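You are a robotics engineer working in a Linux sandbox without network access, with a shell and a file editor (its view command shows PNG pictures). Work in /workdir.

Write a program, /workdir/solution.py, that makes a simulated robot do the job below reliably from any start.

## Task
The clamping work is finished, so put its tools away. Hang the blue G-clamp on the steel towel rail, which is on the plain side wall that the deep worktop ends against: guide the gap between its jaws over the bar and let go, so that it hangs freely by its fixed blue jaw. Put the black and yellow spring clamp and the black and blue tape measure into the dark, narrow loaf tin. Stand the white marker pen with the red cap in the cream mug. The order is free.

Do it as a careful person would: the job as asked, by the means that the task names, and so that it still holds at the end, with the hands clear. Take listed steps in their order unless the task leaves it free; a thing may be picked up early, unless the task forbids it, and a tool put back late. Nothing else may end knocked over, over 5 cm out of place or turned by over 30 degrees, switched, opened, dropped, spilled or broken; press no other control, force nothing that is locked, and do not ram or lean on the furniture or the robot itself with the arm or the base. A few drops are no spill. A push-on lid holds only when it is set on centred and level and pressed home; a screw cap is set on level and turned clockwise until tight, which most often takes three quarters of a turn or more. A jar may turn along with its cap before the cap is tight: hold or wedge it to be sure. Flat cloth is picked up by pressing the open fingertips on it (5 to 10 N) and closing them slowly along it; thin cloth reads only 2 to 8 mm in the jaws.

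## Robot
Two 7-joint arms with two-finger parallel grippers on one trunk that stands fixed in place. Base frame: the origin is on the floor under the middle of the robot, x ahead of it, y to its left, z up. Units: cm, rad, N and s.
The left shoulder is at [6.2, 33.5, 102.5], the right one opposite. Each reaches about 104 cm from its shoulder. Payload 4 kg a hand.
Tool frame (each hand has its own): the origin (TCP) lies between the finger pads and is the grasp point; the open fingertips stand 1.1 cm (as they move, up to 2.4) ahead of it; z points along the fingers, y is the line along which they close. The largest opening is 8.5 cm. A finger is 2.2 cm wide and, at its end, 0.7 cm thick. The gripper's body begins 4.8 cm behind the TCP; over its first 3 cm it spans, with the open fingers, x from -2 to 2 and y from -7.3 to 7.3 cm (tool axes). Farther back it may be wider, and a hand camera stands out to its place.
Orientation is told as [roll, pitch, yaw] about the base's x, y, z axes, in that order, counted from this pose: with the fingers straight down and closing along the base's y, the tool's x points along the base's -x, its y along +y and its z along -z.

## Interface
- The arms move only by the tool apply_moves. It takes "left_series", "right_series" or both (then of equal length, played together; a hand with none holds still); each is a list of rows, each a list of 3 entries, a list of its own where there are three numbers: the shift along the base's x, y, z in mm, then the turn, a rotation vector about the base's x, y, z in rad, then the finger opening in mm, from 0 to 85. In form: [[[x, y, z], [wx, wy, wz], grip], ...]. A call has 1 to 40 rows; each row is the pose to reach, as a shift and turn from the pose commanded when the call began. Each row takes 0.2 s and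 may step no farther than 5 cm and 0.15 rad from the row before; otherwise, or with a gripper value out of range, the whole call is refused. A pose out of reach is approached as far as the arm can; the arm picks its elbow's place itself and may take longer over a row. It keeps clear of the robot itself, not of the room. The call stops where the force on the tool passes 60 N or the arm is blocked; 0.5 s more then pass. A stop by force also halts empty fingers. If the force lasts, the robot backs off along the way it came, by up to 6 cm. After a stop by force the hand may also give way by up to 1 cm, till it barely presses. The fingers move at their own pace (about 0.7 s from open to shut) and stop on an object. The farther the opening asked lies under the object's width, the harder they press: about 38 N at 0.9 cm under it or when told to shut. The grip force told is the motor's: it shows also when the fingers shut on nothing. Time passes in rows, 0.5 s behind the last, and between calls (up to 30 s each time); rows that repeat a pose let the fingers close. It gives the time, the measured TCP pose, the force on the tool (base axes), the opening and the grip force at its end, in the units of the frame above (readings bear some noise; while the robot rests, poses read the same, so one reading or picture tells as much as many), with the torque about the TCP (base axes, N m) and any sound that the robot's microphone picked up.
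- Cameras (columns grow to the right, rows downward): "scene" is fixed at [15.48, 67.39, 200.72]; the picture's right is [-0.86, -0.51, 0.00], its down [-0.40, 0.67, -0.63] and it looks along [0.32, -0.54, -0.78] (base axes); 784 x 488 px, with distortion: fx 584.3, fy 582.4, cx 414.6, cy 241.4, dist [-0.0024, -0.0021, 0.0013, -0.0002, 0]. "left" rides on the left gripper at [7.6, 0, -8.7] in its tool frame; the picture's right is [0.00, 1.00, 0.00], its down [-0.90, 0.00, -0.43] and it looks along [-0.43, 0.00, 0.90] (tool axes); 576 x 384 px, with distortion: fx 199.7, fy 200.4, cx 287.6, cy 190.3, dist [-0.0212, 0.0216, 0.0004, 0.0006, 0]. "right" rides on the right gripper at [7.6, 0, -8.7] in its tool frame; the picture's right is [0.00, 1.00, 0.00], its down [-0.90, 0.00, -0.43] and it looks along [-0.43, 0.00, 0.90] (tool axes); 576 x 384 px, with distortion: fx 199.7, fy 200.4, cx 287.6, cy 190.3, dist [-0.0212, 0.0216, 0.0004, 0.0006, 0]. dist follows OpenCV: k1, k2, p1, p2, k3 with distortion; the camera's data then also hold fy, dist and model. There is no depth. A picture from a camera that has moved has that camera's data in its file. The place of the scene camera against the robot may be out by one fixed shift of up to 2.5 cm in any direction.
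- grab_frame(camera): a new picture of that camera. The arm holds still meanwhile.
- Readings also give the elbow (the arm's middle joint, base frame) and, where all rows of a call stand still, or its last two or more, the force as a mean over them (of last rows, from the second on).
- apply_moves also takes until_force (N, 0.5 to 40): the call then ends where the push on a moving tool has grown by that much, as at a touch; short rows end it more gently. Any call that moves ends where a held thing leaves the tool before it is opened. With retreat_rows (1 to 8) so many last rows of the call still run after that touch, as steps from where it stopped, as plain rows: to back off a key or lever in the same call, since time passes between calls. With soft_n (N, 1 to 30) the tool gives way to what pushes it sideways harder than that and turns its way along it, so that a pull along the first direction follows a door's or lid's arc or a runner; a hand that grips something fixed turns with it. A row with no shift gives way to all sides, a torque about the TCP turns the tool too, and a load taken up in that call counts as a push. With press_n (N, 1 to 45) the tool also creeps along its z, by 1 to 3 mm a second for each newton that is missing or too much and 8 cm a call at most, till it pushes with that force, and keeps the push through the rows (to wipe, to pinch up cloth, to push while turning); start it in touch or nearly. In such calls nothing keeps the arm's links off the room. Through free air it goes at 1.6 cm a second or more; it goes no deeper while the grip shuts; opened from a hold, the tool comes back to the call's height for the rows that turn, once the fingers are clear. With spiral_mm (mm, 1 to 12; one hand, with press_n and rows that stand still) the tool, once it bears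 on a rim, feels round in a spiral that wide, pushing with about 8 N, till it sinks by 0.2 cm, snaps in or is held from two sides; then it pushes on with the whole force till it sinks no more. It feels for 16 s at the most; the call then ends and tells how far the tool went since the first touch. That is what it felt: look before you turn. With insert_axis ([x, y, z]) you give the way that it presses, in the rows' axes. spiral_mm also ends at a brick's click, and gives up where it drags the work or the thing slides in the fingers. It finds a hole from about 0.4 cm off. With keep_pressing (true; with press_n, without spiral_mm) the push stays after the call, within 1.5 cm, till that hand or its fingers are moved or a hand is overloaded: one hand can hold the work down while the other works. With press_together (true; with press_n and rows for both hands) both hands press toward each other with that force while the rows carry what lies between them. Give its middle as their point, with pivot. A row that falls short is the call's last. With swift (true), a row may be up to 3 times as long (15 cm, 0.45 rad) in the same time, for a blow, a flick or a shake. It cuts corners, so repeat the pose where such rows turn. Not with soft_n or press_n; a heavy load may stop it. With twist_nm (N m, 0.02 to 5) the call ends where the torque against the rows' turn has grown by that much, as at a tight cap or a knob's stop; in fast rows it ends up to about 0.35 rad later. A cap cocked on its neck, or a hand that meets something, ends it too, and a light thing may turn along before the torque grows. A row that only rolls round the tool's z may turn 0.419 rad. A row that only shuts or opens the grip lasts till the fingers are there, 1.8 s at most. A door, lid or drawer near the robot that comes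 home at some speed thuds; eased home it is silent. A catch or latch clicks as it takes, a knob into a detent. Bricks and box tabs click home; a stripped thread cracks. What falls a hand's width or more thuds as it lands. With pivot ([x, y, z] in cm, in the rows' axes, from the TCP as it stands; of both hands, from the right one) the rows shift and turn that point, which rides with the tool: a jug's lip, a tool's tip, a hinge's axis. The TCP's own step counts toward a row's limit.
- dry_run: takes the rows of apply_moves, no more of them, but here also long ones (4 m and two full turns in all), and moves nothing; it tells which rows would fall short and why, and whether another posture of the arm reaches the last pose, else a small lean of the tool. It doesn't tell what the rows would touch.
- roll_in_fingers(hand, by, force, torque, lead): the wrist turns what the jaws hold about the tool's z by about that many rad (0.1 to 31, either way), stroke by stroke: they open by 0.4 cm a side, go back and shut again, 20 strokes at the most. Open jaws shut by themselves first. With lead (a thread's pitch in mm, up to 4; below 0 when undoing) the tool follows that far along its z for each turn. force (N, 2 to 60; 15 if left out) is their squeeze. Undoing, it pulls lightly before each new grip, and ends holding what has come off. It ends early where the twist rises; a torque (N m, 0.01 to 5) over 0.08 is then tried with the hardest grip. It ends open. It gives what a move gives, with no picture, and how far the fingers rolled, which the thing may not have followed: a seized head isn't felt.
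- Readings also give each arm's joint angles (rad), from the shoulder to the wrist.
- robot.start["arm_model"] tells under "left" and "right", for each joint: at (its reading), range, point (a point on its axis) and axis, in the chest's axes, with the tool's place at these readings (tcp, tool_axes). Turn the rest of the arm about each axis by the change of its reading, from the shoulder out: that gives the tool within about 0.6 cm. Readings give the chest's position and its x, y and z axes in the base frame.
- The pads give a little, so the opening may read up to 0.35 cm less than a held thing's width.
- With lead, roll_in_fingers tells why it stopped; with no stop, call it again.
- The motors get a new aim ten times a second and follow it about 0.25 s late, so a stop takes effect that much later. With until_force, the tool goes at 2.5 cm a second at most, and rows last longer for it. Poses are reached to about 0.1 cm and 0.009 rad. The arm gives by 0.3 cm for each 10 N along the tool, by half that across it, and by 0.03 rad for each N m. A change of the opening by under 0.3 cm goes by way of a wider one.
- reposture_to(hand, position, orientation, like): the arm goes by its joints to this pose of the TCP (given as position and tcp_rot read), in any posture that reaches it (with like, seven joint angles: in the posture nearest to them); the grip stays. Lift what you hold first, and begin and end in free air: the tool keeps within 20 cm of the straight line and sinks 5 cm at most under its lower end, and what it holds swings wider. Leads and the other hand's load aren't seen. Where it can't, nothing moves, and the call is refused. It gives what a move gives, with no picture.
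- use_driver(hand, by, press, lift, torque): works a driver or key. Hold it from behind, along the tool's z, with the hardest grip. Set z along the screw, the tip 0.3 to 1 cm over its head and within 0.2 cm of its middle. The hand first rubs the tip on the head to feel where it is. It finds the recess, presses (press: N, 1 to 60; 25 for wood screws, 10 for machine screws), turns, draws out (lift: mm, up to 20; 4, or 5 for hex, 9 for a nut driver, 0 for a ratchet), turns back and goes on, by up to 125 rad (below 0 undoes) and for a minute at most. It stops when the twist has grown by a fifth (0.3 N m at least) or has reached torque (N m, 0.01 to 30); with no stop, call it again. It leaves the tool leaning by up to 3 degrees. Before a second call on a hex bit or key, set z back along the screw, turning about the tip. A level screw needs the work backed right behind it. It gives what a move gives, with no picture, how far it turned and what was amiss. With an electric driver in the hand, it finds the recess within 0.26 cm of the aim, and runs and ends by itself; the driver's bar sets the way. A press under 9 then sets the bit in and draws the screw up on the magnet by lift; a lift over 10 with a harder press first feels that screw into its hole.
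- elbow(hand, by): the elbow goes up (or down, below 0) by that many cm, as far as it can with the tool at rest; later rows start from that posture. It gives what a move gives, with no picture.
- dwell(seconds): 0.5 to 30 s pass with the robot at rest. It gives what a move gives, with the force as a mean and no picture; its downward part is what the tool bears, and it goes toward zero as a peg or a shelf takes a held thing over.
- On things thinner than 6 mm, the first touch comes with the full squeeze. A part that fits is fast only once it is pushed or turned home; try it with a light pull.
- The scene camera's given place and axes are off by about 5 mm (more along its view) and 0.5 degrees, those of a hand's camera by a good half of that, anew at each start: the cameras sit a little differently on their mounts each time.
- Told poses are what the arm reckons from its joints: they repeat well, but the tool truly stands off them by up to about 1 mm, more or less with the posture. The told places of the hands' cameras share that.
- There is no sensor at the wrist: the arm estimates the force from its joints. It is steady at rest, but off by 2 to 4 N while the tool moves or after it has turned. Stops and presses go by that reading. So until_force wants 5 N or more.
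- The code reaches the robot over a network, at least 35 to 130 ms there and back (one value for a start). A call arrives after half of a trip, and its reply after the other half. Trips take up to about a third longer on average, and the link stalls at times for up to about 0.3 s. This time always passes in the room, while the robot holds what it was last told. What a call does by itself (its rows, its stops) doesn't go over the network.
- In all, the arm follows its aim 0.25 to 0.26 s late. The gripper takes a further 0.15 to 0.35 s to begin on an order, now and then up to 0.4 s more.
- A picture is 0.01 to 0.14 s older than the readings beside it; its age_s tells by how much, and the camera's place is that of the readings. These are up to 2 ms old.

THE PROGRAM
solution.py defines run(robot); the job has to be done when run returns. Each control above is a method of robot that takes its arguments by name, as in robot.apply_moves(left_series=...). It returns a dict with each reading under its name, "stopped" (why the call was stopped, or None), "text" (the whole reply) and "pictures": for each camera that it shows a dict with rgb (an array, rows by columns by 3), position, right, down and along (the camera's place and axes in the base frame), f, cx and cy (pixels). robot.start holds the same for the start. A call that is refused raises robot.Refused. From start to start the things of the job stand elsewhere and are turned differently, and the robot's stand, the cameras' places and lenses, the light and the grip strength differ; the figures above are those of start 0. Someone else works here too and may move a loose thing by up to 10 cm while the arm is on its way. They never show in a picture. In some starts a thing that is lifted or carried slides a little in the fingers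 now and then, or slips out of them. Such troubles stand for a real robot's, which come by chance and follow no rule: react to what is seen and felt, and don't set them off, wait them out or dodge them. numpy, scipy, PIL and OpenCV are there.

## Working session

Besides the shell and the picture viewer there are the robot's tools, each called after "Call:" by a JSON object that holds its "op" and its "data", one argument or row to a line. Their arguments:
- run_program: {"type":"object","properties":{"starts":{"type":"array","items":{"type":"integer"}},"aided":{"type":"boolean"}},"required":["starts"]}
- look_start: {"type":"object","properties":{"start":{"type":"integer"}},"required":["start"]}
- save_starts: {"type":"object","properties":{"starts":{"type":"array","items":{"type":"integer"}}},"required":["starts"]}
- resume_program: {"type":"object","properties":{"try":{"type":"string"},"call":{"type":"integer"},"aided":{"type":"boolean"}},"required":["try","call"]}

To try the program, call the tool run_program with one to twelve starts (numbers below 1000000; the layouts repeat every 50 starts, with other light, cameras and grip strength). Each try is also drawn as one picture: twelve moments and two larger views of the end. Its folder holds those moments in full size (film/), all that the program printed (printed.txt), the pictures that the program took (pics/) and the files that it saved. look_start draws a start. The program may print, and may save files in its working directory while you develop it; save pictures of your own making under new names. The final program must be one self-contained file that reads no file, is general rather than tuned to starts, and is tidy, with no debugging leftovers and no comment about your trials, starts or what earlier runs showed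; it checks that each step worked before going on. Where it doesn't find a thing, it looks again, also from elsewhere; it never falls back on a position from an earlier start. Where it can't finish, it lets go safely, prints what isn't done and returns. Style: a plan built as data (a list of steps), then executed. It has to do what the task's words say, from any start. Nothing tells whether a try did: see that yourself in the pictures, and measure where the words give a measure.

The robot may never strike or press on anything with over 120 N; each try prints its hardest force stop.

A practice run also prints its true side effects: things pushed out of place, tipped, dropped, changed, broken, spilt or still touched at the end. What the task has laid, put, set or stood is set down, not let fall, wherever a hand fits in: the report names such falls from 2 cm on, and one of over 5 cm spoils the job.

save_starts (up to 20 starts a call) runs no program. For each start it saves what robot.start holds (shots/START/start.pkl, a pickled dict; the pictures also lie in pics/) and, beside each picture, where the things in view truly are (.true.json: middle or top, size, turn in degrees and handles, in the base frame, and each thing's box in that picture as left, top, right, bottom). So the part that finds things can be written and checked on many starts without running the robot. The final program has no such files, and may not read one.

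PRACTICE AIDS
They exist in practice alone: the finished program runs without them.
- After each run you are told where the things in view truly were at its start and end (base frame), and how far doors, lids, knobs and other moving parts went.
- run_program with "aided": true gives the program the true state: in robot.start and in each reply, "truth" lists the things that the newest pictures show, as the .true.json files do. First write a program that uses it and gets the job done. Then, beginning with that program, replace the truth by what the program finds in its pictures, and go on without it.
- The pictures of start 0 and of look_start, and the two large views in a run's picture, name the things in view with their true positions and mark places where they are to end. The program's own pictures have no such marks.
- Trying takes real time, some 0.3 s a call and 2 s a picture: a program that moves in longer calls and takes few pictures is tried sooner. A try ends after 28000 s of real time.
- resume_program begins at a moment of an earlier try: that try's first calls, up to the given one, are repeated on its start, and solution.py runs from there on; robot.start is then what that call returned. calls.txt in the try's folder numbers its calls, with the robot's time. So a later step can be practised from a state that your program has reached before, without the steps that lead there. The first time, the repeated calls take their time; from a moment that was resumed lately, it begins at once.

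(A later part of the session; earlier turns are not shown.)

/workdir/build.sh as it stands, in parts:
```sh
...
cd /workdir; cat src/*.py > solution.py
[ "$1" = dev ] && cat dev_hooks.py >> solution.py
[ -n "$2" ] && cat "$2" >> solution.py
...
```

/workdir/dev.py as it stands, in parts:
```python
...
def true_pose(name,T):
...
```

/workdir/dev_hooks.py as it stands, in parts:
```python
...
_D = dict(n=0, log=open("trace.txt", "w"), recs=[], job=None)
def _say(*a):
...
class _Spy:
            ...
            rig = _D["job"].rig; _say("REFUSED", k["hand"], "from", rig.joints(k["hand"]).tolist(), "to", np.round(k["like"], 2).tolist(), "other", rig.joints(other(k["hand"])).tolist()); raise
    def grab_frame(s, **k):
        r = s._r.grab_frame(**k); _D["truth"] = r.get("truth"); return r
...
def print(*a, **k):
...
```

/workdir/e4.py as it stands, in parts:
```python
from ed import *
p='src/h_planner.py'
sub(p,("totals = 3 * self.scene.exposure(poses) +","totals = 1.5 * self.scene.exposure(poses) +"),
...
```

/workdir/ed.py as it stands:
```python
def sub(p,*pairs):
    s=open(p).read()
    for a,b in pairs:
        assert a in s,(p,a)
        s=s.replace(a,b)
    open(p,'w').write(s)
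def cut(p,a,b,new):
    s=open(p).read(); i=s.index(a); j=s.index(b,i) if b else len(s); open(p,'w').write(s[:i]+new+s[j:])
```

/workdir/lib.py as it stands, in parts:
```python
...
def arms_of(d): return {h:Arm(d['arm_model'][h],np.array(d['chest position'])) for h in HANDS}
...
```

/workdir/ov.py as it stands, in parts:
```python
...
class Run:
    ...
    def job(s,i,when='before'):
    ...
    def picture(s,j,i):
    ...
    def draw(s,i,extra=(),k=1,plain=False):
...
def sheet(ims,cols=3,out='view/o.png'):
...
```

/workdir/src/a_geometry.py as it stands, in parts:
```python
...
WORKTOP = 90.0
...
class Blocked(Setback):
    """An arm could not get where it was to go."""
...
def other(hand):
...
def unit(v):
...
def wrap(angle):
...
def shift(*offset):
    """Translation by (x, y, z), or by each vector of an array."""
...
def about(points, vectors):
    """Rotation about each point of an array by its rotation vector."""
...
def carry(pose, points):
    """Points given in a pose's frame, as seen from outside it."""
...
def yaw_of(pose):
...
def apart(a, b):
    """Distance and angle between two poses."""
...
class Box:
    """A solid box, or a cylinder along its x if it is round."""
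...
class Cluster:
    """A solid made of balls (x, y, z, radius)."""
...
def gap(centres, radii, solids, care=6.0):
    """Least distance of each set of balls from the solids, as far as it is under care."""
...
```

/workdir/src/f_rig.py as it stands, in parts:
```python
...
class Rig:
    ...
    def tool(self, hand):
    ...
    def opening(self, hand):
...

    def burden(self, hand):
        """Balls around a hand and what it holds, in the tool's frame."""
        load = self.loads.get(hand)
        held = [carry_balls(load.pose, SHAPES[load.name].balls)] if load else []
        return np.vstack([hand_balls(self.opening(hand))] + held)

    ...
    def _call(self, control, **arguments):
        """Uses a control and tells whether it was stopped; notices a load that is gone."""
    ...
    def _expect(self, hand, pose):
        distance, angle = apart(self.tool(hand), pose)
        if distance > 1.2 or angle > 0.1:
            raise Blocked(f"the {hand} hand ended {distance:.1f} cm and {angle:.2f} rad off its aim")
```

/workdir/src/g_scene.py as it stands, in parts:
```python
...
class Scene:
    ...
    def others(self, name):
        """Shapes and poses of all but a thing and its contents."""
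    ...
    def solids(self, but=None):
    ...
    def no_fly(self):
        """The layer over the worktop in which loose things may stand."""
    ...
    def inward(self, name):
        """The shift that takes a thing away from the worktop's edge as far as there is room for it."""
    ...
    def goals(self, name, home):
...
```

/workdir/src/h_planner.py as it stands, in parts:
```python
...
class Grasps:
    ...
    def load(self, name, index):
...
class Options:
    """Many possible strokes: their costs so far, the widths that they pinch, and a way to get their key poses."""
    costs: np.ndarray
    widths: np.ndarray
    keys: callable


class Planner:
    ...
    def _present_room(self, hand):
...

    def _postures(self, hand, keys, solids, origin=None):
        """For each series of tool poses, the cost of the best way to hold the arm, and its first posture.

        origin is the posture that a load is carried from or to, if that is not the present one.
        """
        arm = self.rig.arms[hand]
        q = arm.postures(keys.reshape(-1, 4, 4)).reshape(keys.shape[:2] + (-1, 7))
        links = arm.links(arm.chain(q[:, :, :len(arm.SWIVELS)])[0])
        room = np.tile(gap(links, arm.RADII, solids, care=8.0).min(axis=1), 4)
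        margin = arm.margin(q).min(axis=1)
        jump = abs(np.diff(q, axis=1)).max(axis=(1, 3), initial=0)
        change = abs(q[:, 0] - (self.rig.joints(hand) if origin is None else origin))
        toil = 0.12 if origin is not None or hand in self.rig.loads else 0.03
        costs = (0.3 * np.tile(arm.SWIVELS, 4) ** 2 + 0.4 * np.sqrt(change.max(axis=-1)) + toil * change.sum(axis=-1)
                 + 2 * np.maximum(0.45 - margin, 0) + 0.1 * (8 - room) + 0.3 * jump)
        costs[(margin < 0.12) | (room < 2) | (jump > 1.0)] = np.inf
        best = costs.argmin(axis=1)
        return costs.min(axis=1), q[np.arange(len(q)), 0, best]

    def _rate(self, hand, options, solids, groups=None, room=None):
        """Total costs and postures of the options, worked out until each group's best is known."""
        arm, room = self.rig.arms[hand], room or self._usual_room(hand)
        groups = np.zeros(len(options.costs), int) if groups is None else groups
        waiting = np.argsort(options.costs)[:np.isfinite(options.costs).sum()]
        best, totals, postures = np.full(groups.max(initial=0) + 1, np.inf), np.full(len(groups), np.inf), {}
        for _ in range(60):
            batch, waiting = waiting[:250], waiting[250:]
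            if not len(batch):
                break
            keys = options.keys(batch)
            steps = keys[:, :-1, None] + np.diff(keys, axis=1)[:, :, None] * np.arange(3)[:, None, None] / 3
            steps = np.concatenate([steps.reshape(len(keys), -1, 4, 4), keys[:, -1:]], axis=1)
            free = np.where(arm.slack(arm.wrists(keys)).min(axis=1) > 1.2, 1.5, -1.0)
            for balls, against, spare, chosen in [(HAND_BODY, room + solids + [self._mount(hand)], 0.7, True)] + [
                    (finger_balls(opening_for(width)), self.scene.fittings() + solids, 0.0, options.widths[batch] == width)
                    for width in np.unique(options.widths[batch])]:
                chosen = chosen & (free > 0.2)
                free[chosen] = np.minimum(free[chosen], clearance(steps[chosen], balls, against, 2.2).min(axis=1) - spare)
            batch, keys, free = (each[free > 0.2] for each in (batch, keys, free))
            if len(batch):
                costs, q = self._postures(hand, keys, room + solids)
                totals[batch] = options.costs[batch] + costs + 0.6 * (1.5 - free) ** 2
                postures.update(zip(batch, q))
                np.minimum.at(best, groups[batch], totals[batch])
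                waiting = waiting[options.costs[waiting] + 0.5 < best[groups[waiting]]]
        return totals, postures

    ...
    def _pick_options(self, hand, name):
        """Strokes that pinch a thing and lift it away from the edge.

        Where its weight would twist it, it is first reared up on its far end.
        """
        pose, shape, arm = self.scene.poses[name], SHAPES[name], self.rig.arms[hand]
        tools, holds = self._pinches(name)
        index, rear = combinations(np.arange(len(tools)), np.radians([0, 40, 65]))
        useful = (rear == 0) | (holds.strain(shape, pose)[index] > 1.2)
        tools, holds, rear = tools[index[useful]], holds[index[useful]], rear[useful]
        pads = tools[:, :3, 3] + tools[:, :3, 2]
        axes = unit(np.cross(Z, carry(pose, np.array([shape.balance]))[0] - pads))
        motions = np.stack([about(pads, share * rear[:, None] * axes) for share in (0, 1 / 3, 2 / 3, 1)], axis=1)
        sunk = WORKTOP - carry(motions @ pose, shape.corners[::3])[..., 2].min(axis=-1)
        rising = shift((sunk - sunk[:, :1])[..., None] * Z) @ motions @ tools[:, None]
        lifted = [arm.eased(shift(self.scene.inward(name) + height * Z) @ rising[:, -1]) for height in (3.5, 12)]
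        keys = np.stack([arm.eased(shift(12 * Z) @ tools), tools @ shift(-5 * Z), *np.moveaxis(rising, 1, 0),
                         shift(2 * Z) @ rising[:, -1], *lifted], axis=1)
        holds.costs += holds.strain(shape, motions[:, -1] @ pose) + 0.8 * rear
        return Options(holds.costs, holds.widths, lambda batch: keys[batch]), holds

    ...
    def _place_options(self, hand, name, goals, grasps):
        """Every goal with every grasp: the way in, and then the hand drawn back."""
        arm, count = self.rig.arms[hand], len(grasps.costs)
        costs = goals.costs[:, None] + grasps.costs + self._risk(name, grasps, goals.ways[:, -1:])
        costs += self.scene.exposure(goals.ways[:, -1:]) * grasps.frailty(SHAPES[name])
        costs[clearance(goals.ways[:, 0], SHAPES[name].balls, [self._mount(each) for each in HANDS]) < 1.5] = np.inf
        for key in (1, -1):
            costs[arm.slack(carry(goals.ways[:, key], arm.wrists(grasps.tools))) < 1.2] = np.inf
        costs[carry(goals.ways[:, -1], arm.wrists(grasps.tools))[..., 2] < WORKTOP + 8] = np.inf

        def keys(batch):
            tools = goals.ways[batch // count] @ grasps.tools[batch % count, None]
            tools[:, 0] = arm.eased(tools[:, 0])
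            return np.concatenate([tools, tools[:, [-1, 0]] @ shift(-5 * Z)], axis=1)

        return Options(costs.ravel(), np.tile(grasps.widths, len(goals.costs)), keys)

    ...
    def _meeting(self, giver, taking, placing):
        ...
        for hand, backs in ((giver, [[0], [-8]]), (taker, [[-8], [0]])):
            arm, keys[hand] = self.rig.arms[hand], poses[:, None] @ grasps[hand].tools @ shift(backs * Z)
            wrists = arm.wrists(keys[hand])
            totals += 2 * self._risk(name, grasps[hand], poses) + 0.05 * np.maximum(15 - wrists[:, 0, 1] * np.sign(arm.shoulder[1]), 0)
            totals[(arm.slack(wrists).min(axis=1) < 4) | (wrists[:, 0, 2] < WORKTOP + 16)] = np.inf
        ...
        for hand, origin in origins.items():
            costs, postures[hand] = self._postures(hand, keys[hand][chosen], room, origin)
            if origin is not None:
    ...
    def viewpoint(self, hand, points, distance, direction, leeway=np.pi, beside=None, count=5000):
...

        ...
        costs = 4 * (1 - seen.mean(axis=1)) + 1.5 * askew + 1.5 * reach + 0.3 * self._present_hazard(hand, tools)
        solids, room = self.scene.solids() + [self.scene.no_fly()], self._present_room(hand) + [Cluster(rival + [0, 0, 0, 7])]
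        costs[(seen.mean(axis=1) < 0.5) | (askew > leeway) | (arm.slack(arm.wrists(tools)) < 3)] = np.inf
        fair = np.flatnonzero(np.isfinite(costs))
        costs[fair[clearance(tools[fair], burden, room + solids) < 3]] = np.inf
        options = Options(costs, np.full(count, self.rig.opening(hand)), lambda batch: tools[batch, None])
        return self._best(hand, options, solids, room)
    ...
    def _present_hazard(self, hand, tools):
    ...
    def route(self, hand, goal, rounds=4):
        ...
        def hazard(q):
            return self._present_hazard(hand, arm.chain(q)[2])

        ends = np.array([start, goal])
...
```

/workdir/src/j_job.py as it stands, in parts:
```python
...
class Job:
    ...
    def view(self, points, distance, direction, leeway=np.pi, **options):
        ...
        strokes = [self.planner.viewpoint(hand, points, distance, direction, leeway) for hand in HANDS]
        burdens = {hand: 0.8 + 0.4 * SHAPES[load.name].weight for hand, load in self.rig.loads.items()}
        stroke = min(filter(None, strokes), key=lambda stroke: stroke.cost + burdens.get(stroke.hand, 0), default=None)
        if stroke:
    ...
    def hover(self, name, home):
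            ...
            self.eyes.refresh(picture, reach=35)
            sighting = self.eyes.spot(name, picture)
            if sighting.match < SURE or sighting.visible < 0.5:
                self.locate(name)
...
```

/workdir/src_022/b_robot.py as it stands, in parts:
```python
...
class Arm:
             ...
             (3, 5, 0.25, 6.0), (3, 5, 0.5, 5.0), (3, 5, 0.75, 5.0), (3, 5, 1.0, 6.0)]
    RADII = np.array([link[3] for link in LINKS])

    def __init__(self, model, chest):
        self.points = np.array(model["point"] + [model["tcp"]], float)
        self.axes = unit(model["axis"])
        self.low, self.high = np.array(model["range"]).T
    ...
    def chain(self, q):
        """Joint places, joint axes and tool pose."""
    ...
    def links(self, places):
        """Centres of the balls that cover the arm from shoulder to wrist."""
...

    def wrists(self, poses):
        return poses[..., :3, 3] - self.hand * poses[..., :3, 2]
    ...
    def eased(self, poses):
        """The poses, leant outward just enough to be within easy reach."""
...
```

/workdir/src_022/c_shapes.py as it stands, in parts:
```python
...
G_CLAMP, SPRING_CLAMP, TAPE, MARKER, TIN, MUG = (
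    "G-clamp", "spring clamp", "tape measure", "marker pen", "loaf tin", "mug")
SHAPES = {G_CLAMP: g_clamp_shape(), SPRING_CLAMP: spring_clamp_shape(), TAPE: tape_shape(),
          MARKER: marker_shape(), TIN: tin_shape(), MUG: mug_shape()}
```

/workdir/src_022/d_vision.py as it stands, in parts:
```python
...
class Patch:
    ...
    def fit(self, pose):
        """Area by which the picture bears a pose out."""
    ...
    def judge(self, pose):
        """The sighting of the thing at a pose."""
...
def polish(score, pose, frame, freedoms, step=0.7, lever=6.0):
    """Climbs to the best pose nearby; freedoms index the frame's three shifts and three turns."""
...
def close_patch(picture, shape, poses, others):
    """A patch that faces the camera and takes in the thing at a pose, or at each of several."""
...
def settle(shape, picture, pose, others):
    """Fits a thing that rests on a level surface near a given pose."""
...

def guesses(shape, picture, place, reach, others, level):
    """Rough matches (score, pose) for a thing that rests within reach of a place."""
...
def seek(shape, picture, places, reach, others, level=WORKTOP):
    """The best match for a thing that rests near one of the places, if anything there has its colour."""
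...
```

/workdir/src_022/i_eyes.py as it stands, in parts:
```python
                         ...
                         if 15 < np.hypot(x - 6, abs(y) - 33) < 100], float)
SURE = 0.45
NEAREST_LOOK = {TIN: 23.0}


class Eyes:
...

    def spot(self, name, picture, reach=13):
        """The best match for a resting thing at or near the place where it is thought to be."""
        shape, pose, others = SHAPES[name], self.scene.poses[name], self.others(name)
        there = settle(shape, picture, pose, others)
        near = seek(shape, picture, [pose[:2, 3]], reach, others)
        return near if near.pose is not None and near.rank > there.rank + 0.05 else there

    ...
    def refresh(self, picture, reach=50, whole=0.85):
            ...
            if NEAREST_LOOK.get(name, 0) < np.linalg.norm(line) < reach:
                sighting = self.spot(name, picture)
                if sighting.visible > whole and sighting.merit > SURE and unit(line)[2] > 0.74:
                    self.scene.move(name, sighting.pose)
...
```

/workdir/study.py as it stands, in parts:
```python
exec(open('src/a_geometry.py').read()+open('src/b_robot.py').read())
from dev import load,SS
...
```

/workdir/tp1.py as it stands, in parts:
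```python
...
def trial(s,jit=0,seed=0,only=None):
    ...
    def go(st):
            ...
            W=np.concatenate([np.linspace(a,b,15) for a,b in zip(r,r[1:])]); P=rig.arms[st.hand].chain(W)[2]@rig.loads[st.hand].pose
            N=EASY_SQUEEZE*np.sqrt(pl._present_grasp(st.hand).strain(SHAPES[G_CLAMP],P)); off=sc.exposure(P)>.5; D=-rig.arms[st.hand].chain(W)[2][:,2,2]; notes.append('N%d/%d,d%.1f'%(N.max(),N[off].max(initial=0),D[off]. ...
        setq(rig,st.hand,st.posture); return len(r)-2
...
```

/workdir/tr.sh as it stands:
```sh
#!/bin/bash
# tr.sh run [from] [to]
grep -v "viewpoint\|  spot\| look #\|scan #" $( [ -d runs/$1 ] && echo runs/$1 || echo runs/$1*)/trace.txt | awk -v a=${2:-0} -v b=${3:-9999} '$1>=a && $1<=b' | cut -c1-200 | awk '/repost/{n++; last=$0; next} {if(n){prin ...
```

```bash
cd /workdir && python - <<'E'
from ed import *
sub('src/b_robot.py',
('''    RADII = np.array([link[3] for link in LINKS])
''','''    RADII = np.array([link[3] for link in LINKS])
    # The arm's own weight as it bears on elbow, wrist and TCP, and the moment that the shoulder holds with ease.
    WEIGHTS = np.array([19.4, 19.0, 10.3])
    STRENGTH = 3300.0
'''),
('''    def wrists(self, poses):''','''    def overload(self, places, axes, weight):
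        """Cost of a posture in which the shoulder may sag with a weight in the hand."""
        levers = np.cross(places[..., [3, 5, 7], :] - places[..., 1:2, :], Z)
        moment = abs((((self.WEIGHTS + weight * Z) @ levers) * axes[..., 1, :]).sum(axis=-1))
        return (np.maximum(moment - self.STRENGTH, 0) / 100) ** 2

    def drawn_in(self, poses, weight):
        """The poses, brought as near as they must be for the shoulder to hold up a weight."""
        out = (poses[:, :3, 3] - self.shoulder) * [1, 1, 0]
        excess = np.linalg.norm(out, axis=1) - self.STRENGTH / (self.WEIGHTS @ [0.4, 0.72, 1] + weight)
        return shift(-np.maximum(excess, 0)[:, None] * unit(out)) @ poses

    def wrists(self, poses):'''))
sub('src/f_rig.py',
('''    def burden(self, hand):''','''    def weight(self, hand):
        return SHAPES[self.loads[hand].name].weight if hand in self.loads else 0.0

    def burden(self, hand):'''),
('''        distance, angle = apart(self.tool(hand), pose)
        if distance > 1.2 or angle > 0.1:
            raise Blocked(f"the {hand} hand ended {distance:.1f} cm and {angle:.2f} rad off its aim")
''','''        """Makes sure that a hand is at a pose, giving it a moment to settle."""
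        for _ in range(3):
            distance, angle = apart(self.tool(hand), pose)
            if distance < 1.2 and angle < 0.1:
                return
            self._call("dwell", seconds=0.8)
        raise Blocked(f"the {hand} hand ended {distance:.1f} cm and {angle:.2f} rad off its aim")
'''))
sub('src/h_planner.py',
('''    """Many possible strokes: their costs so far, the widths that they pinch, and a way to get their key poses."""
    costs: np.ndarray
    widths: np.ndarray
''','''    """Many possible strokes: their costs so far, the widths and the weight that they pinch, and a way to get their key poses."""
    costs: np.ndarray
    widths: np.ndarray
    weight: float
'''),
('''    def _postures(self, hand, keys, solids, origin=None):''','''    def _bay(self, hand):
        """The space beside and behind the place where an arm parks."""
        return Box(shift(-30, 125 * np.sign(self.rig.arms[hand].shoulder[1]), 100), (50, 100, 200))

    def _postures(self, hand, keys, weight, solids, origin=None):'''),
('''        links = arm.links(arm.chain(q[:, :, :len(arm.SWIVELS)])[0])
        room = np.tile(gap(links, arm.RADII, solids, care=8.0).min(axis=1), 4)
''','''        places, axes, _ = arm.chain(q[:, :, :len(arm.SWIVELS)])
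        room = np.tile(gap(arm.links(places), arm.RADII, solids, care=8.0).min(axis=1), 4)
'''),
('''        costs = (0.3 * np.tile(arm.SWIVELS, 4) ** 2 + 0.4 * np.sqrt(change.max(axis=-1)) + toil * change.sum(axis=-1)
                 + 2 * np.maximum(0.45 - margin, 0) + 0.1 * (8 - room) + 0.3 * jump)
''','''        costs = np.tile(0.3 * arm.SWIVELS ** 2 + arm.overload(places, axes, weight).max(axis=1), 4)
        costs += 0.4 * np.sqrt(change.max(axis=-1)) + toil * change.sum(axis=-1)
        costs += 2 * np.maximum(0.45 - margin, 0) + 0.1 * (8 - room) + 0.3 * jump
'''),
('self._postures(hand, keys, room + solids)','self._postures(hand, keys, options.weight, room + solids)'),
('self._postures(hand, keys[hand][chosen], room, origin)','self._postures(hand, keys[hand][chosen], SHAPES[name].weight, room, origin)'),
('''        lifted = [arm.eased(shift(self.scene.inward(name) + height * Z) @ rising[:, -1]) for height in (3.5, 12)]
''','''        inward = arm.drawn_in(shift(self.scene.inward(name)) @ rising[:, -1], shape.weight)
        lifted = [arm.eased(shift(height * Z) @ inward) for height in (3.5, 12)]
'''),
('Options(holds.costs, holds.widths, lambda','Options(holds.costs, holds.widths, shape.weight, lambda'),
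('np.tile(grasps.widths, len(goals.costs)), keys)','np.tile(grasps.widths, len(goals.costs)), SHAPES[name].weight, keys)'),
('''        solids, room = self.scene.solids() + [self.scene.no_fly()], self._present_room(hand) + [Cluster(rival + [0, 0, 0, 7])]
''','''        solids = self.scene.solids() + [self.scene.no_fly()]
        room = self._present_room(hand) + [Cluster(rival + [0, 0, 0, 7]), self._bay(other(hand))]
'''),
('np.full(count, self.rig.opening(hand)), lambda','np.full(count, self.rig.opening(hand)), self.rig.weight(hand), lambda'),
('''            return self._present_hazard(hand, arm.chain(q)[2])
''','''            places, axes, poses = arm.chain(q)
            return self._present_hazard(hand, poses) + 3 * arm.overload(places, axes, self.rig.weight(hand))
'''))
sub('src/i_eyes.py',
('''    def spot(self, name, picture, reach=13):
        """The best match for a resting thing at or near the place where it is thought to be."""''','''    def spot(self, name, picture, lead=0.05):
        """The match for a resting thing where it is thought to be, unless one nearby is better by the lead."""'''),
('[pose[:2, 3]], reach, others)\n        return near if near.pose is not None and near.rank > there.rank + 0.05 else there','[pose[:2, 3]], 13, others)\n        return near if near.pose is not None and near.rank > there.rank + lead else there'),
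('''        sighting = self.spot(name, picture)
        offset =''','''        sighting = self.spot(name, picture, CLEAR_LEAD)
        offset ='''),
('SURE = 0.45\n','SURE = 0.45\nCLEAR_LEAD = 0.35\n'))
sub('src/j_job.py',
('''            sighting = self.eyes.spot(name, picture)
''','''            sighting = self.eyes.spot(name, picture, CLEAR_LEAD)
'''),
('''        burdens = {hand: 0.8 + 0.4 * SHAPES[load.name].weight for hand, load in self.rig.loads.items()}
''','''        burdens = {hand: 0.8 + 0.4 * self.rig.weight(hand) for hand in self.rig.loads}
'''))
sub('dev_hooks.py',('''    def grab_frame(s, **k):''','''    def dwell(s, **k):
        _say("   dwell after:", (_D["job"].rig.readings.get("stopped") or "")[:200]); return s._r.dwell(**k)
    def grab_frame(s, **k):'''))
E
python - <<'E'
from ov import *
r=Run('028_start37'); A=arms_of(r.start)['right']
for q1 in (0.85,0.95,0.98,1.01,1.04,1.13):
    q=np.array([0.588,q1,0.565,0.606,0.618,0.3,-0.82]); pl,ax,P=A.chain(q); print(q1,33+np.sqrt(A.overload(pl,ax,7.0)), np.hypot(*(P[:2,3]-A.shoulder[:2])))
print([A.STRENGTH/(A.WEIGHTS@[.4,.72,1]+w) for w in (7,2,1,.3)])
E
sed -i "s/notes.append('N%d\/%d,d%.1f'%(N.max(),N\[off\].max(initial=0),D\[off\].max(initial=0)))/notes.append('N%d\/%d,d%.1f,M%.1f'%(N.max(),N[off].max(initial=0),D[off].max(initial=0),np.sqrt(rig.arms[st.hand].overload(*rig.arms[st.hand].chain(W)[:2],7.).max())))/" tp1.py
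export OMP_NUM_THREADS=1 OPENBLAS_NUM_THREADS=1; (ONLY=G- python tp1.py 17 37 20 4 2 31 33 13 36 > /tmp/a.txt 2>&1 & (ONLY=G- JIT=9 python tp1.py 17 37 20 4 2; ONLY=G- JIT=9 SEED=1 python tp1.py 17 37 20 4 2) > /tmp/b.txt 2>&1; wait); cat /tmp/a.txt /tmp/b.txt | cut -c1-220
```

```text
0.85 33.0 91.36699357233414
0.95 34.559214209664084 94.1744486496225
0.98 34.96498769707787 94.85002812022448
1.01 35.33929505563017 95.44724213698524
1.04 35.68179943396327 95.96542265783808
1.13 36.515557120419146 97.04044518755066
[np.float64(85.1832731027362), np.float64(97.80675755779491), np.float64(100.79413561392793), np.float64(102.99625468164794)]
17 | G-:R(-3.6,0 x) l42 r0 c8.8 rear65 b0.76 put l88 c4.2 sk0 v3 9s | N13/9,d0.1,M0.0
37 | G-:R(-3.6,0 x) l42 r0 c8.7 rear65 b0.76 put l88 c4.3 sk0 v3 8s | N15/5,d0.0,M0.0
20 | G-:L(-0.5,1 y) l36 r0 c18.4 b0.32 >R(-3.6,-0 x) e0.2(0,27) put l87 c4.0 sk25 v5 11s | N6/0,d0.0,M0.7 N6/2,d0.2,M0.2
4 | G-:R(-3.6,0 x) l18 r0 c8.3 rear65 b0.94 put l89 c4.6 sk0 v5 10s | N17/3,d0.1,M0.0
2 | G-:R(-3.6,-0 x) l30 r0 c15.9 rear65 b0.84 >L(4.6,4 y) e0.2(2,33) >R(-0.7,1 y) e1.0(-14,38) put l80 c4.0 sk0 v4 18s | N13/0,d0.0,M0.0 N6/5,d0.2,M0.0 N4/4,d0.3,M0.0
31 | G-:L(-0.5,1 y) l36 r0 c13.6 b0.32 >R(-3.6,-0 x) e0.0(5,22) put l87 c3.6 sk25 v3 8s | N6/0,d0.0,M0.3 N9/4,d0.2,M0.0
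33 | G-:L(3.2,4 y) l48 r0 c16.9 rear65 b0.24 >R(0.2,1 y) e0.0(9,26) put l91 c2.7 sk-12 v4 23s | N22/0,d0.0,M0.0 N1/1,d0.0,M0.2
13 | G-:R(2.9,4 y) l36 r0 c22.6 b0.32 >L(-3.6,-0 x) e0.0(7,24) >R(0.4,1 y) e0.0(1,29) put l89 c2.1 sk-12 v4 17s | N26/0,d0.0,M0.7 N10/0,d0.0,M0.0 N1/1,d0.0,M0.0
36 | G-:L(-3.6,0 x) l42 r0 c11.4 rear65 b0.76 >R(0.4,1 y) e0.0(8,27) put l88 c3.5 sk35 v6 10s | N14/0,d0.0,M0.0 N1/1,d0.3,M0.0
17 | G-:R(3.2,4 y) l48 r0 c25.1 b0.24 >L(-3.6,0 x) e0.2(4,33) >R(-0.7,1 y) e0.0(2,30) put l89 c2.3 sk-12 v3 15s | N28/0,d0.0,M0.0 N9/0,d0.0,M0.0 N1/1,d0.0,M0.0
37 | G-:R(0.1,1 y) l36 r0 c17.1 b0.32 >L(4.6,4 y) e0.0(7,25) >R(-0.2,1 y) e0.0(5,27) put l89 c2.5 sk-12 v4 15s | N11/0,d0.0,M0.8 N8/0,d0.0,M0.0 N2/2,d0.0,M0.0
20 | G-:L(0.1,1 y) l24 r0 c15.5 b0.41 >R(-3.6,-0 x) e1.0(-12,36) put l87 c4.0 sk25 v4 12s | N10/1,d0.0,M0.0 N4/3,d0.2,M0.0
4 | G-:R(-3.6,0 x) l6 r0 c9.2 rear65 b1.04 put l91 c5.0 sk-25 v3 13s | N14/10,d0.2,M0.0
2 | G-:R(0.1,1 y) l24 r0 c15.2 b0.41 >L(4.7,4 y) e0.6(-1,28) >R(0.2,1 y) e0.1(0,27) put l92 c4.1 sk0 v7 24s | N10/4,d0.3,M0.0 N12/12,d0.0,M0.3 N3/3,d0.2,M0.0
17 | G-:R(3.2,4 y) l48 r0 c26.0 b0.24 >L(-3.6,0 x) e0.2(4,33) >R(-0.7,1 y) e0.0(2,30) put l89 c2.3 sk-12 v3 13s | N28/0,d0.0,M0.0 N9/0,d0.0,M0.0 N1/1,d0.0,M0.0
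37 | G-:R(4.4,4 y) l48 r0 c26.0 b0.24 >L(-3.6,-0 x) e0.0(10,29) >R(0.4,1 y) e0.0(4,30) put l89 c2.1 sk-12 v3 14s | N33/0,d0.0,M0.0 N10/0,d0.0,M0.0 N1/1,d0.0,M0.0
20 | G-: FAIL no grasp of the G-clamp leads to the towel rail 0s | 
4 | G-:R(-0.2,1 y) l0 r0 c13.5 b0.62 >L(4.4,4 y) e0.0(4,30) >R(0.1,1 y) e0.0(5,25) put l90 c4.1 sk28 v4 17s | N9/0,d0.0,M0.0 N10/0,d0.0,M0.0 N4/4,d0.0,M0.0
2 | G-:R(-3.6,0 x) l42 r0 c10.6 rear65 b0.76 put l86 c6.5 sk-35 v2 8s | N13/13,d0.3,M0.0
```

```bash
cd /workdir && python - <<'E'
from ed import *
sub('src/h_planner.py',
('Options(holds.costs, holds.widths, shape.weight, lambda','Options(holds.costs, holds.widths, shape.weight / 2, lambda'),
('''        Where its weight would twist it, it is first reared up on its far end.
''','''        Where its weight would twist it, it is first reared up on its far end. The worktop shares the weight at first.
'''))
E
export OMP_NUM_THREADS=1 OPENBLAS_NUM_THREADS=1; (ONLY=G- python tp1.py 17 37 20 0 2 31 33 13 36 > /tmp/a.txt 2>&1 & (ONLY=G- JIT=9 python tp1.py 17 37 20 13 33; ONLY=G- JIT=9 SEED=1 python tp1.py 17 37 20 13 33) > /tmp/b.txt 2>&1; wait); cat /tmp/a.txt /tmp/b.txt | cut -c1-220
```

```text
17 | G-:R(-3.6,0 x) l42 r0 c8.1 rear65 b0.76 put l88 c4.3 sk0 v5 8s | N13/12,d0.2,M0.9
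37 | G-:R(-3.6,0 x) l42 r0 c8.2 rear65 b0.76 put l88 c4.2 sk0 v5 11s | N16/8,d0.0,M0.0
20 | G-:L(-0.5,1 y) l36 r0 c13.6 b0.32 >R(-3.6,-0 x) e0.2(0,27) put l87 c4.0 sk25 v5 10s | N6/0,d0.0,M0.8 N6/2,d0.2,M0.2
0 | G-:R(-0.5,1 y) l24 r0 c14.0 b0.41 >L(-3.6,-0 x) e0.0(7,25) put l77 c4.7 sk35 v2 7s | N7/0,d0.0,M0.0 N8/5,d0.2,M0.0
2 | G-:R(-3.6,-0 x) l30 r0 c15.5 rear65 b0.84 >L(4.5,4 y) e0.4(0,36) >R(-0.7,1 y) e0.7(-2,34) put l90 c3.5 sk0 v5 11s | N13/0,d0.0,M0.0 N3/3,d0.0,M0.0 N3/3,d0.2,M0.0
31 | G-:L(-0.5,1 y) l36 r0 c13.1 b0.32 >R(-3.6,-0 x) e0.0(5,22) put l87 c3.6 sk25 v3 6s | N6/0,d0.0,M0.3 N9/4,d0.2,M0.0
33 | G-:L(-0.5,1 y) l36 r0 c13.6 b0.32 >R(-3.6,-0 x) e0.0(2,27) put l87 c4.0 sk25 v6 8s | N6/0,d0.0,M0.7 N6/5,d0.3,M0.3
13 | G-:R(-0.5,1 y) l36 r0 c15.9 b0.32 put l73 c12.5 sk-34 v3 9s | N6/2,d0.3,M0.8
36 | G-:R(0.7,1 y) l24 r0 c11.1 b0.41 put l94 c9.3 sk-12 v2 12s | N6/2,d0.0,M0.5
17 | G-:R(3.2,4 y) l48 r0 c23.3 b0.24 >L(-3.6,0 x) e0.2(4,33) >R(0.4,1 y) e0.0(1,28) put l88 c2.4 sk-25 v4 18s | N28/0,d0.0,M0.1 N9/0,d0.0,M0.0 N1/1,d0.0,M0.0
37 | G-:R(0.1,1 y) l36 r0 c15.8 b0.32 >L(4.6,4 y) e0.0(7,25) >R(-0.2,1 y) e0.0(5,27) put l89 c2.5 sk-12 v4 10s | N11/0,d0.0,M0.8 N8/0,d0.0,M0.0 N2/2,d0.0,M0.0
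20 | G-:L(0.1,1 y) l24 r0 c13.2 b0.41 >R(-3.6,-0 x) e0.6(-2,39) put l87 c3.8 sk25 v4 6s | N10/1,d0.0,M0.0 N11/7,d0.2,M0.5
13 | G-:R(3.2,4 y) l48 r0 c23.2 b0.24 >L(-3.6,0 x) e0.2(9,33) >R(-0.2,1 y) e0.0(5,30) put l89 c2.4 sk-12 v4 9s | N28/0,d0.0,M0.2 N10/0,d0.0,M0.0 N1/1,d0.0,M0.0
33 | G-:L(-3.6,0 x) l30 r0 c15.8 rear65 b0.84 >R(2.5,4 y) e0.0(5,29) put l94 c6.6 sk35 v4 5s | N13/0,d0.0,M0.0 N11/10,d0.2,M0.5
17 | G-:R(3.2,4 y) l48 r0 c23.3 b0.24 >L(-3.6,0 x) e0.2(4,33) >R(0.4,1 y) e0.0(1,28) put l88 c2.4 sk-25 v5 11s | N28/0,d0.0,M0.2 N9/0,d0.0,M0.0 N1/1,d0.0,M0.0
37 | G-:R(3.2,4 y) l48 r0 c23.1 b0.24 >L(-3.6,-0 x) e0.0(9,29) >R(0.4,1 y) e0.0(4,30) put l89 c2.1 sk-12 v3 12s | N28/0,d0.0,M0.2 N10/0,d0.0,M0.0 N1/1,d0.0,M0.0
20 | G-: FAIL no grasp of the G-clamp leads to the towel rail 0s | 
13 | G-: FAIL no grasp of the G-clamp leads to the towel rail 0s | 
33 | G-:L(-3.6,1 x) l42 r5 c23.2 b0.45 >R(2.5,4 y) e0.2(5,33) put l94 c6.4 sk35 v4 11s | N31/0,d0.0,M0.8 N13/7,d0.0,M0.2
```

```bash
cd /workdir && python - <<'E'
from lib import *
for s in range(40):
    d,T=load(s); P=true_pose(G_CLAMP,T); R=true_pose('towel rail',T)
    ds=[np.hypot(P[0,3]-6.2,P[1,3]-y) for y in (33.5,-33.5)]
    print(s,'%.0f/%.0f'%tuple(ds),end=' | ')
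print()
import glob,pickle
for d in sorted(glob.glob('runs/0[12]*')):
    try: Rr=pickle.load(open(d+'/recs.pkl','rb'))
    except Exception: continue
    prev={}
    for i,r in enumerate(Rr):
        for t in r['truth'] or []:
            if 'centre' in t and t['name'] in ('g clamp','marker pen','tape measure','spring clamp','loaf tin','mug'):
                c=np.array(t['centre']); n=t['name']
                if n in prev and 4<np.linalg.norm(c-prev[n][0])<10.5 and abs(c[2]-prev[n][0][2])<.15 and abs(wrap(np.radians(t['yaw']-prev[n][1])))<9 and n=='g clamp' and i<13: print(d[5:],n,prev[n][0][:2],c[:2]-prev[n][0][:2],t['yaw']-prev[n][1],'reach %.0f -> %.0f'%tuple(min(np.hypot(p[0]-6.2,p[1]-y) for y in (33.5,-33.5)) for p in (prev[n][0],c)))
                prev[n]=(c,t['yaw'])
E
```

```text
0 85/79 | 1 83/92 | 2 99/78 | 3 78/63 | 4 86/56 | 5 78/85 | 6 61/82 | 7 55/82 | 8 60/82 | 9 66/85 | 10 69/82 | 11 68/80 | 12 95/66 | 13 85/88 | 14 79/58 | 15 60/90 | 16 70/65 | 17 88/87 | 18 61/85 | 19 74/60 | 20 87/96 | 21 93/62 | 22 90/61 | 23 85/57 | 24 67/93 | 25 61/81 | 26 61/83 | 27 62/85 | 28 59/88 | 29 70/51 | 30 89/59 | 31 84/86 | 32 82/60 | 33 84/97 | 34 76/92 | 35 66/90 | 36 74/81 | 37 81/86 | 38 61/84 | 39 69/90 | 
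018_start0 g clamp [80.9 -6.9] [3.8 5.8] 1.0 reach 79 -> 85
019_start6 g clamp [66.2 21.8] [-5.9  1.4] 0.0 reach 61 -> 55
020_start17 g clamp [86.8 -2. ] [ 7.6 -5.2] 1.0 reach 87 -> 92
020_start22 g clamp [ 67. -33.] [ 8.8 -0.4] 14.0 reach 61 -> 70
021_start18 g clamp [66.7 26.4] [ 8.3 -2.2] 7.0 reach 61 -> 69
021_start22 g clamp [ 67. -33.] [7.4 0.2] 7.0 reach 61 -> 68
022_start24 g clamp [72.7 31. ] [-4.2  8.8] -23.0 reach 67 -> 63
022_start30 g clamp [ 65.  -33.3] [ 5.7 -2.3] 0.0 reach 59 -> 65
022_start32 g clamp [ 65.3 -23.5] [  2.6 -10.1] 328.0 reach 60 -> 62
023_start35 g clamp [72.3 28.1] [-1.1  7.6] 23.0 reach 66 -> 65
023_start53 g clamp [ 66.5 -15.5] [6.2 6.3] 30.0 reach 63 -> 71
023_start57 g clamp [60.7 27.2] [ 4.5 -3.2] -3.0 reach 55 -> 60
023_start74 g clamp [72.7 31. ] [ 3.1 -6.8] 4.0 reach 67 -> 70
027_start36 g clamp [75.7  8.3] [ 7.  -4.1] 15.0 reach 74 -> 82
028_start10 g clamp [72.8 14.6] [ 5.7 -7.2] 10.0 reach 69 -> 77
028_start24 g clamp [72.7 31. ] [-8.3  4.4] -6.0 reach 67 -> 58
028_start30 g clamp [ 65.  -33.3] [ 5.6 -8. ] -9.0 reach 59 -> 65
028_start7 g clamp [60.7 27.2] [ 4.2 -3. ] -7.0 reach 55 -> 59
```

```bash
cd /workdir && ./tr.sh 022_start24 100 330 | grep -v "mv \|repost" | head -50; grep -n "spot.*G-clamp" runs/022_start24/trace.txt | sed -n 1,40p | cut -c1-120
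```

```text
 104.6 45 confirm #9l G-clamp False
 104.6 45 !!!!! hang the G-clamp on the towel rail: the G-clamp is no longer where it was
 108.3 52 PICK G-clamp left c5.8 lean12 w7.7 at[ 0.6 1. -0.7] z[ 0.21 0. -0.98] y[ 0. -1. 0.]
 120.6 53 confirm #12l G-clamp True
 132.0 53 !!!!! hang the G-clamp on the towel rail: the G-clamp left the fingers
 138.9 62 PICK G-clamp left c6.9 lean12 w7.7 at[ 0.6 1. -0.7] z[ 0.21 0. -0.98] y[ 0. -1. 0.]
 151.5 63 confirm #16l G-clamp True
 161.0 64 fit_load #17l d1.44 at[ 0.3 1.1 -0.8] z[ 0.29 0.09 -0.95] y[ 0.02 -1. -0.08]
 161.0 64 PLACE towel rail None 
 161.0 67 HANDOVER at[-3.6 -0. 0.6] z[ 0. -0.21 0.98] y[1. 0. 0.]
 170.8 68 !!!!! hang the G-clamp on the towel rail: the G-clamp left the fingers
 177.5 76 PICK G-clamp left c9.4 lean21 w2.2 at[1.1 3.7 0.3] z[ 0. 0. -1.] y[-0. 1. 0.]
 196.6 83 PICK G-clamp left c7.2 lean12 w7.7 at[ 0.6 1. -0.7] z[ 0.21 0. -0.98] y[-0. 1. 0.]
 204.1 89 PICK G-clamp left c6.8 lean12 w7.7 at[0.6 1. 0.7] z[0.21 0. 0.98] y[-0. 1. 0.]
 213.7 96 PICK G-clamp left c7.8 lean12 w7.7 at[ 0.6 1. -0.7] z[ 0.21 0. -0.98] y[-0. 1. 0.]
 223.9 97 !!!!! hang the G-clamp on the towel rail: the G-clamp was never where the hand had aimed
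 223.9 103 PICK G-clamp left c6.8 lean12 w7.7 at[0.6 1. 0.7] z[0.21 0. 0.98] y[-0. 1. 0.]
 235.0 109 PICK G-clamp left c8.0 lean12 w7.7 at[ 0.6 1. -0.7] z[ 0.21 0. -0.98] y[-0. 1. 0.]
 245.6 116 PICK G-clamp left c6.9 lean12 w7.7 at[0.6 1. 0.7] z[0.21 0. 0.98] y[-0. 1. 0.]
 256.0 122 PICK G-clamp left c8.0 lean12 w7.7 at[ 0.6 1. -0.7] z[ 0.21 0. -0.98] y[-0. 1. 0.]
 265.4 124 !!!!! hang the G-clamp on the towel rail: the G-clamp was never where the hand had aimed
 265.4 124 ===== False
 265.4 124 ===== set down what is held
 265.4 124 ===== True
 265.4 124 ===== put the spring clamp into the loaf tin
 265.4 128 PICK spring clamp left c3.8 lean24 w1.5 at[-2.2 -2.7 0.1] z[ 0.4 0.09 -0.91] y[ 0.22 -0.97 0. ]
 287.8 129 confirm #29l spring clamp True
 296.6 129 fit_load #30l d0.38 at[-1.9 -2.7 0.3] z[ 0.38 0.09 -0.92] y[ 0.22 -0.97 -0. ]
 296.6 131 PLACE loaf tin left c3.4 lean5 w1.6 (50.5 62.8 94.5 y-44)
 310.4 133 fit_load #31l #32r d0.83 at[-2.4 -2.8 0.9] z[ 0.38 0.09 -0.92] y[ 0.22 -0.97 -0. ]
 310.4 133 confirm #31l #32r loaf tin True
 310.4 133 PLACE loaf tin left c2.3 lean5 w1.6 (50.5 62.8 94.5 y-44)
 324.4 134 confirm #33l #34r loaf tin True
41:  70.7  36    spot #5l G-clamp (73.5 29.2 91.0 y2) m0.00 v0.00 o0.00 d0.00
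51:  76.8  37    spot #6l G-clamp (72.1 31.1 91.0 y3) m0.93 v1.00 o0.61 d2.47
53:  76.8  37    spot #6l G-clamp (72.1 31.1 91.0 y3) m0.93 v1.00 o0.61 d2.47
76:  99.8  45    spot #8l G-clamp (72.1 31.0 91.0 y3) m0.94 v1.00 o0.61 d0.17
77:  99.8  45    spot #8l G-clamp (72.2 31.0 91.0 y2) m0.93 v1.00 o0.60 d0.16
80: 104.6  45    spot #9l G-clamp (68.0 40.1 91.0 y-20) m0.92 v0.68 o0.46 d14.13
88: 108.3  46    spot #10l G-clamp (68.0 40.0 91.0 y-20) m0.91 v1.00 o0.58 d14.04
90: 108.3  46    spot #10l G-clamp (68.0 40.0 91.0 y-20) m0.91 v1.00 o0.58 d14.04
96: 116.2  52    spot #11l G-clamp (68.0 40.0 91.0 y-19) m0.92 v1.00 o0.59 d0.10
98: 116.2  52    spot #11l G-clamp (68.0 40.0 91.0 y-20) m0.93 v1.00 o0.60 d0.11
101: 120.6  53    spot #12l G-clamp (68.0 40.1 91.0 y-20) m0.92 v0.96 o0.56 d0.08
116: 138.9  55    spot #14l G-clamp (68.1 39.7 91.0 y-21) m0.91 v1.00 o0.58 d0.83
118: 138.9  55    spot #14l G-clamp (68.1 39.7 91.0 y-21) m0.91 v1.00 o0.58 d0.83
124: 147.2  62    spot #15l G-clamp (68.1 39.8 91.0 y-22) m0.92 v1.00 o0.59 d0.28
126: 147.2  63    spot #15l G-clamp (68.1 39.8 91.0 y-22) m0.92 v1.00 o0.58 d0.02
129: 151.5  63    spot #16l G-clamp (68.1 39.9 91.0 y-23) m0.93 v0.95 o0.57 d0.12
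148: 177.5  70    spot #19l G-clamp (61.9 46.0 91.0 y-51) m0.85 v1.00 o0.46 d3.32
150: 177.5  70    spot #19l G-clamp (61.9 46.0 91.0 y-51) m0.85 v1.00 o0.46 d3.32
161: 196.6  77    spot #20l G-clamp (63.3 44.8 91.0 y-53) m0.75 v0.79 o0.40 d2.09
163: 196.6  78    spot #20l G-clamp (63.3 44.8 91.0 y-53) m0.75 v0.79 o0.40 d2.09
167: 204.1  83    spot #21l G-clamp (66.5 40.5 91.0 y122) m0.65 v0.96 o0.39 d24.57
170: 204.1  84    spot #21l G-clamp (66.3 40.7 91.0 y122) m0.65 v0.94 o0.39 d0.20
175: 213.7  90    spot #22l G-clamp (62.5 45.9 91.0 y-49) m0.84 v1.00 o0.45 d25.62
178: 213.7  90    spot #22l G-clamp (62.4 45.8 91.0 y-48) m0.85 v1.00 o0.45 d0.28
183: 223.9  97    spot #23l G-clamp (66.4 40.4 91.0 y120) m0.64 v0.90 o0.36 d25.64
187: 223.9  97    spot #23l G-clamp (66.4 40.3 91.0 y119) m0.64 v0.92 o0.36 d0.24
193: 235.0 103    spot #24l G-clamp (62.4 45.9 91.0 y-48) m0.85 v1.00 o0.45 d25.84
196: 235.0 104    spot #24l G-clamp (62.4 46.0 91.0 y-49) m0.84 v1.00 o0.45 d0.25
201: 245.6 110    spot #25l G-clamp (66.4 40.4 91.0 y121) m0.64 v0.91 o0.35 d25.93
205: 245.6 111    spot #25l G-clamp (66.5 40.4 91.0 y120) m0.65 v0.92 o0.36 d0.14
210: 256.0 117    spot #26l G-clamp (62.5 46.0 91.0 y-50) m0.84 v1.00 o0.45 d26.00
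213: 256.0 118    spot #26l G-clamp (62.4 46.1 91.0 y-49) m0.84 v1.00 o0.45 d0.21
218: 265.4 123    spot #27l G-clamp (66.5 40.2 91.0 y119) m0.65 v0.93 o0.37 d26.11
222: 265.4 124    spot #27l G-clamp (66.4 40.3 91.0 y120) m0.65 v0.91 o0.37 d0.15
234: 281.4 128    spot #28l G-clamp (66.7 42.9 91.0 y129) m0.68 v0.90 o0.28 d3.75
277: 334.0 134    spot #35l G-clamp (65.6 41.6 91.0 y133) m0.66 v0.71 o0.28 d2.48
335: 402.1 147    spot #43l G-clamp (64.5 42.9 91.0 y-36) m0.85 v0.54 o0.28 d20.52
474: 574.2 167    spot #60l G-clamp (61.8 45.6 91.0 y-46) m0.87 v0.99 o0.49 d5.11
476: 574.2 167    spot #60l G-clamp (61.8 45.6 91.0 y-46) m0.87 v0.99 o0.49 d5.11
481: 582.6 173    spot #61l G-clamp (61.9 46.0 91.0 y-49) m0.81 v0.98 o0.43 d0.80
```

```bash
cd /workdir && python - <<'E'
from ed import *
sub('src/d_vision.py',
('''def guesses(shape, picture''','''def prop_up(shape, picture, pose, others):
    """Fits a thing that may lie tilted on something else, with its lowest corner on the worktop."""
    middle = carry(pose, shape.centre[None])[0]
    patch, sight = close_patch(picture, shape, pose, others), unit(picture.eye - middle)

    def grounded(pose):
        return shift(sight * (WORKTOP - carry(pose, shape.corners)[:, 2].min()) / max(sight[2], 0.3)) @ pose

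    def score(pose):
        return patch.fit(grounded(pose))

    seeds = about(middle, 0.35 * np.array([0 * X, X, -X, Y, -Y])) @ pose
    return patch.judge(grounded(max((polish(score, seed, shift(middle), [0, 1, 3, 4, 5]) for seed in seeds), key=score)))


def guesses(shape, picture'''))
E
cat > ttilt.py <<'E'
from ov import *
TN={G_CLAMP:'g clamp',MARKER:'marker pen',TIN:'loaf tin',MUG:'mug',TAPE:'tape measure',SPRING_CLAMP:'spring clamp'}
r=Run(sys.argv[1]); n={k[:2]:k for k in SHAPES}[sys.argv[2]]; ims=[]
for i in map(int,sys.argv[3:]):
    j=r.job(i); p=r.picture(j,i); t=[t for t in r.recs[i]['truth'] if t['name']==TN[n]][0]; S=SHAPES[n]
    if n not in j.scene.poses: j.scene.poses[n]=r.recs[i]['after']['poses'][n]
    t0=time.time(); o=j.eyes.others(n); P=j.scene.poses[n]
    a=settle(S,p,P,o); b=seek(S,p,[P[:2,3]],13,o); out=[a,b]+[prop_up(S,p,x.pose,o) for x in (a,b)]
    f=lambda s:'r%.2f m%.2f %s y%d t%d'%(s.rank,s.match,carry(s.pose,S.centre[None])[0].round(1),np.degrees(yaw_of(s.pose)),np.degrees(np.arccos(min(1,abs(s.pose[2,2])))))
    print(i,t['centre'],t['yaw'],t['tilt'],'|',*[f(x)+' |' for x in out],'%.1fs'%(time.time()-t0))
    ims.append(r.draw(i,[(n,max(out,key=lambda s:s.rank).pose,(0,255,255))],plain=True))
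sheet(ims)
E
python ttilt.py 022_start24 G- 14 15 19 20 21 22 23 60 61
```

```text
14 [68.5, 39.6, 91.3] -23.0 0 | r1.50 m0.91 [68.2 39.6 91.1] y-21 t5 | r1.48 m0.91 [68.2 39.6 91.1] y-22 t5 | r1.49 m0.91 [68.2 39.6 91.1] y-22 t3 | r1.48 m0.91 [68.2 39.6 91.1] y-22 t1 | 0.6s
15 [68.5, 39.6, 91.3] -23.0 0 | r1.51 m0.92 [68.2 39.7 91.1] y-22 t5 | r1.52 m0.92 [68.2 39.7 91.1] y-22 t5 | r1.50 m0.92 [68.1 39.6 91.1] y-22 t4 | r1.50 m0.91 [68.2 39.6 91.2] y-22 t4 | 0.6s
19 [62.8, 45.4, 94.8] -50.0 29 | r1.30 m0.85 [61.9 45.9 91.1] y-51 t5 | r1.33 m0.86 [61.9 45.9 91.1] y-50 t5 | r1.43 m0.90 [62.4 45.5 95. ] y-49 t34 | r1.45 m0.91 [62.4 45.5 94.8] y-49 t33 | 0.8s
20 [62.8, 45.4, 94.8] -50.0 29 | r1.02 m0.75 [63.3 44.6 91.1] y-53 t5 | r1.06 m0.67 [66.1 40.8 91.1] y125 t5 | r1.24 m0.94 [63.  45.5 94.6] y-49 t31 | r1.16 m0.75 [66.  42.  93.5] y130 t30 | 0.9s
21 [62.8, 45.4, 94.8] -50.0 29 | r0.94 m0.71 [63.8 44.6 91.1] y-56 t5 | r1.03 m0.65 [66.3 40.6 91.1] y122 t5 | r1.21 m0.94 [63.1 45.5 94.7] y-48 t31 | r1.17 m0.77 [66.  42.  93.5] y129 t31 | 0.9s
22 [62.8, 45.4, 94.8] -50.0 29 | r1.16 m0.73 [65.7 42.3 91.1] y131 t5 | r1.30 m0.84 [62.5 45.8 91.1] y-49 t5 | r1.14 m0.71 [65.9 41.9 92.7] y130 t24 | r1.47 m0.92 [63.  45.6 94.7] y-49 t32 | 0.7s
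23 [62.8, 45.4, 94.8] -50.0 29 | r0.82 m0.63 [64.  44.7 91.1] y-61 t5 | r0.96 m0.64 [66.2 40.5 91.1] y120 t5 | r1.20 m0.93 [63.1 45.5 94.7] y-49 t31 | r1.15 m0.75 [65.6 41.5 93.5] y125 t27 | 1.0s
60 [62.8, 44.8, 94.7] -47.0 25 | r1.35 m0.87 [61.8 45.5 91.1] y-46 t5 | r1.37 m0.88 [61.8 45.5 91.1] y-47 t5 | r1.39 m0.89 [62.5 44.9 94.8] y-48 t28 | r1.39 m0.89 [62.3 45.  94.3] y-47 t24 | 0.7s
61 [62.8, 44.8, 94.7] -47.0 25 | r1.23 m0.81 [61.9 45.8 91.1] y-49 t5 | r1.23 m0.81 [61.9 45.8 91.1] y-49 t5 | r1.39 m0.91 [62.2 45.1 94.1] y-46 t24 | r1.38 m0.91 [62.2 45.1 94.3] y-46 t24 | 0.8s
```

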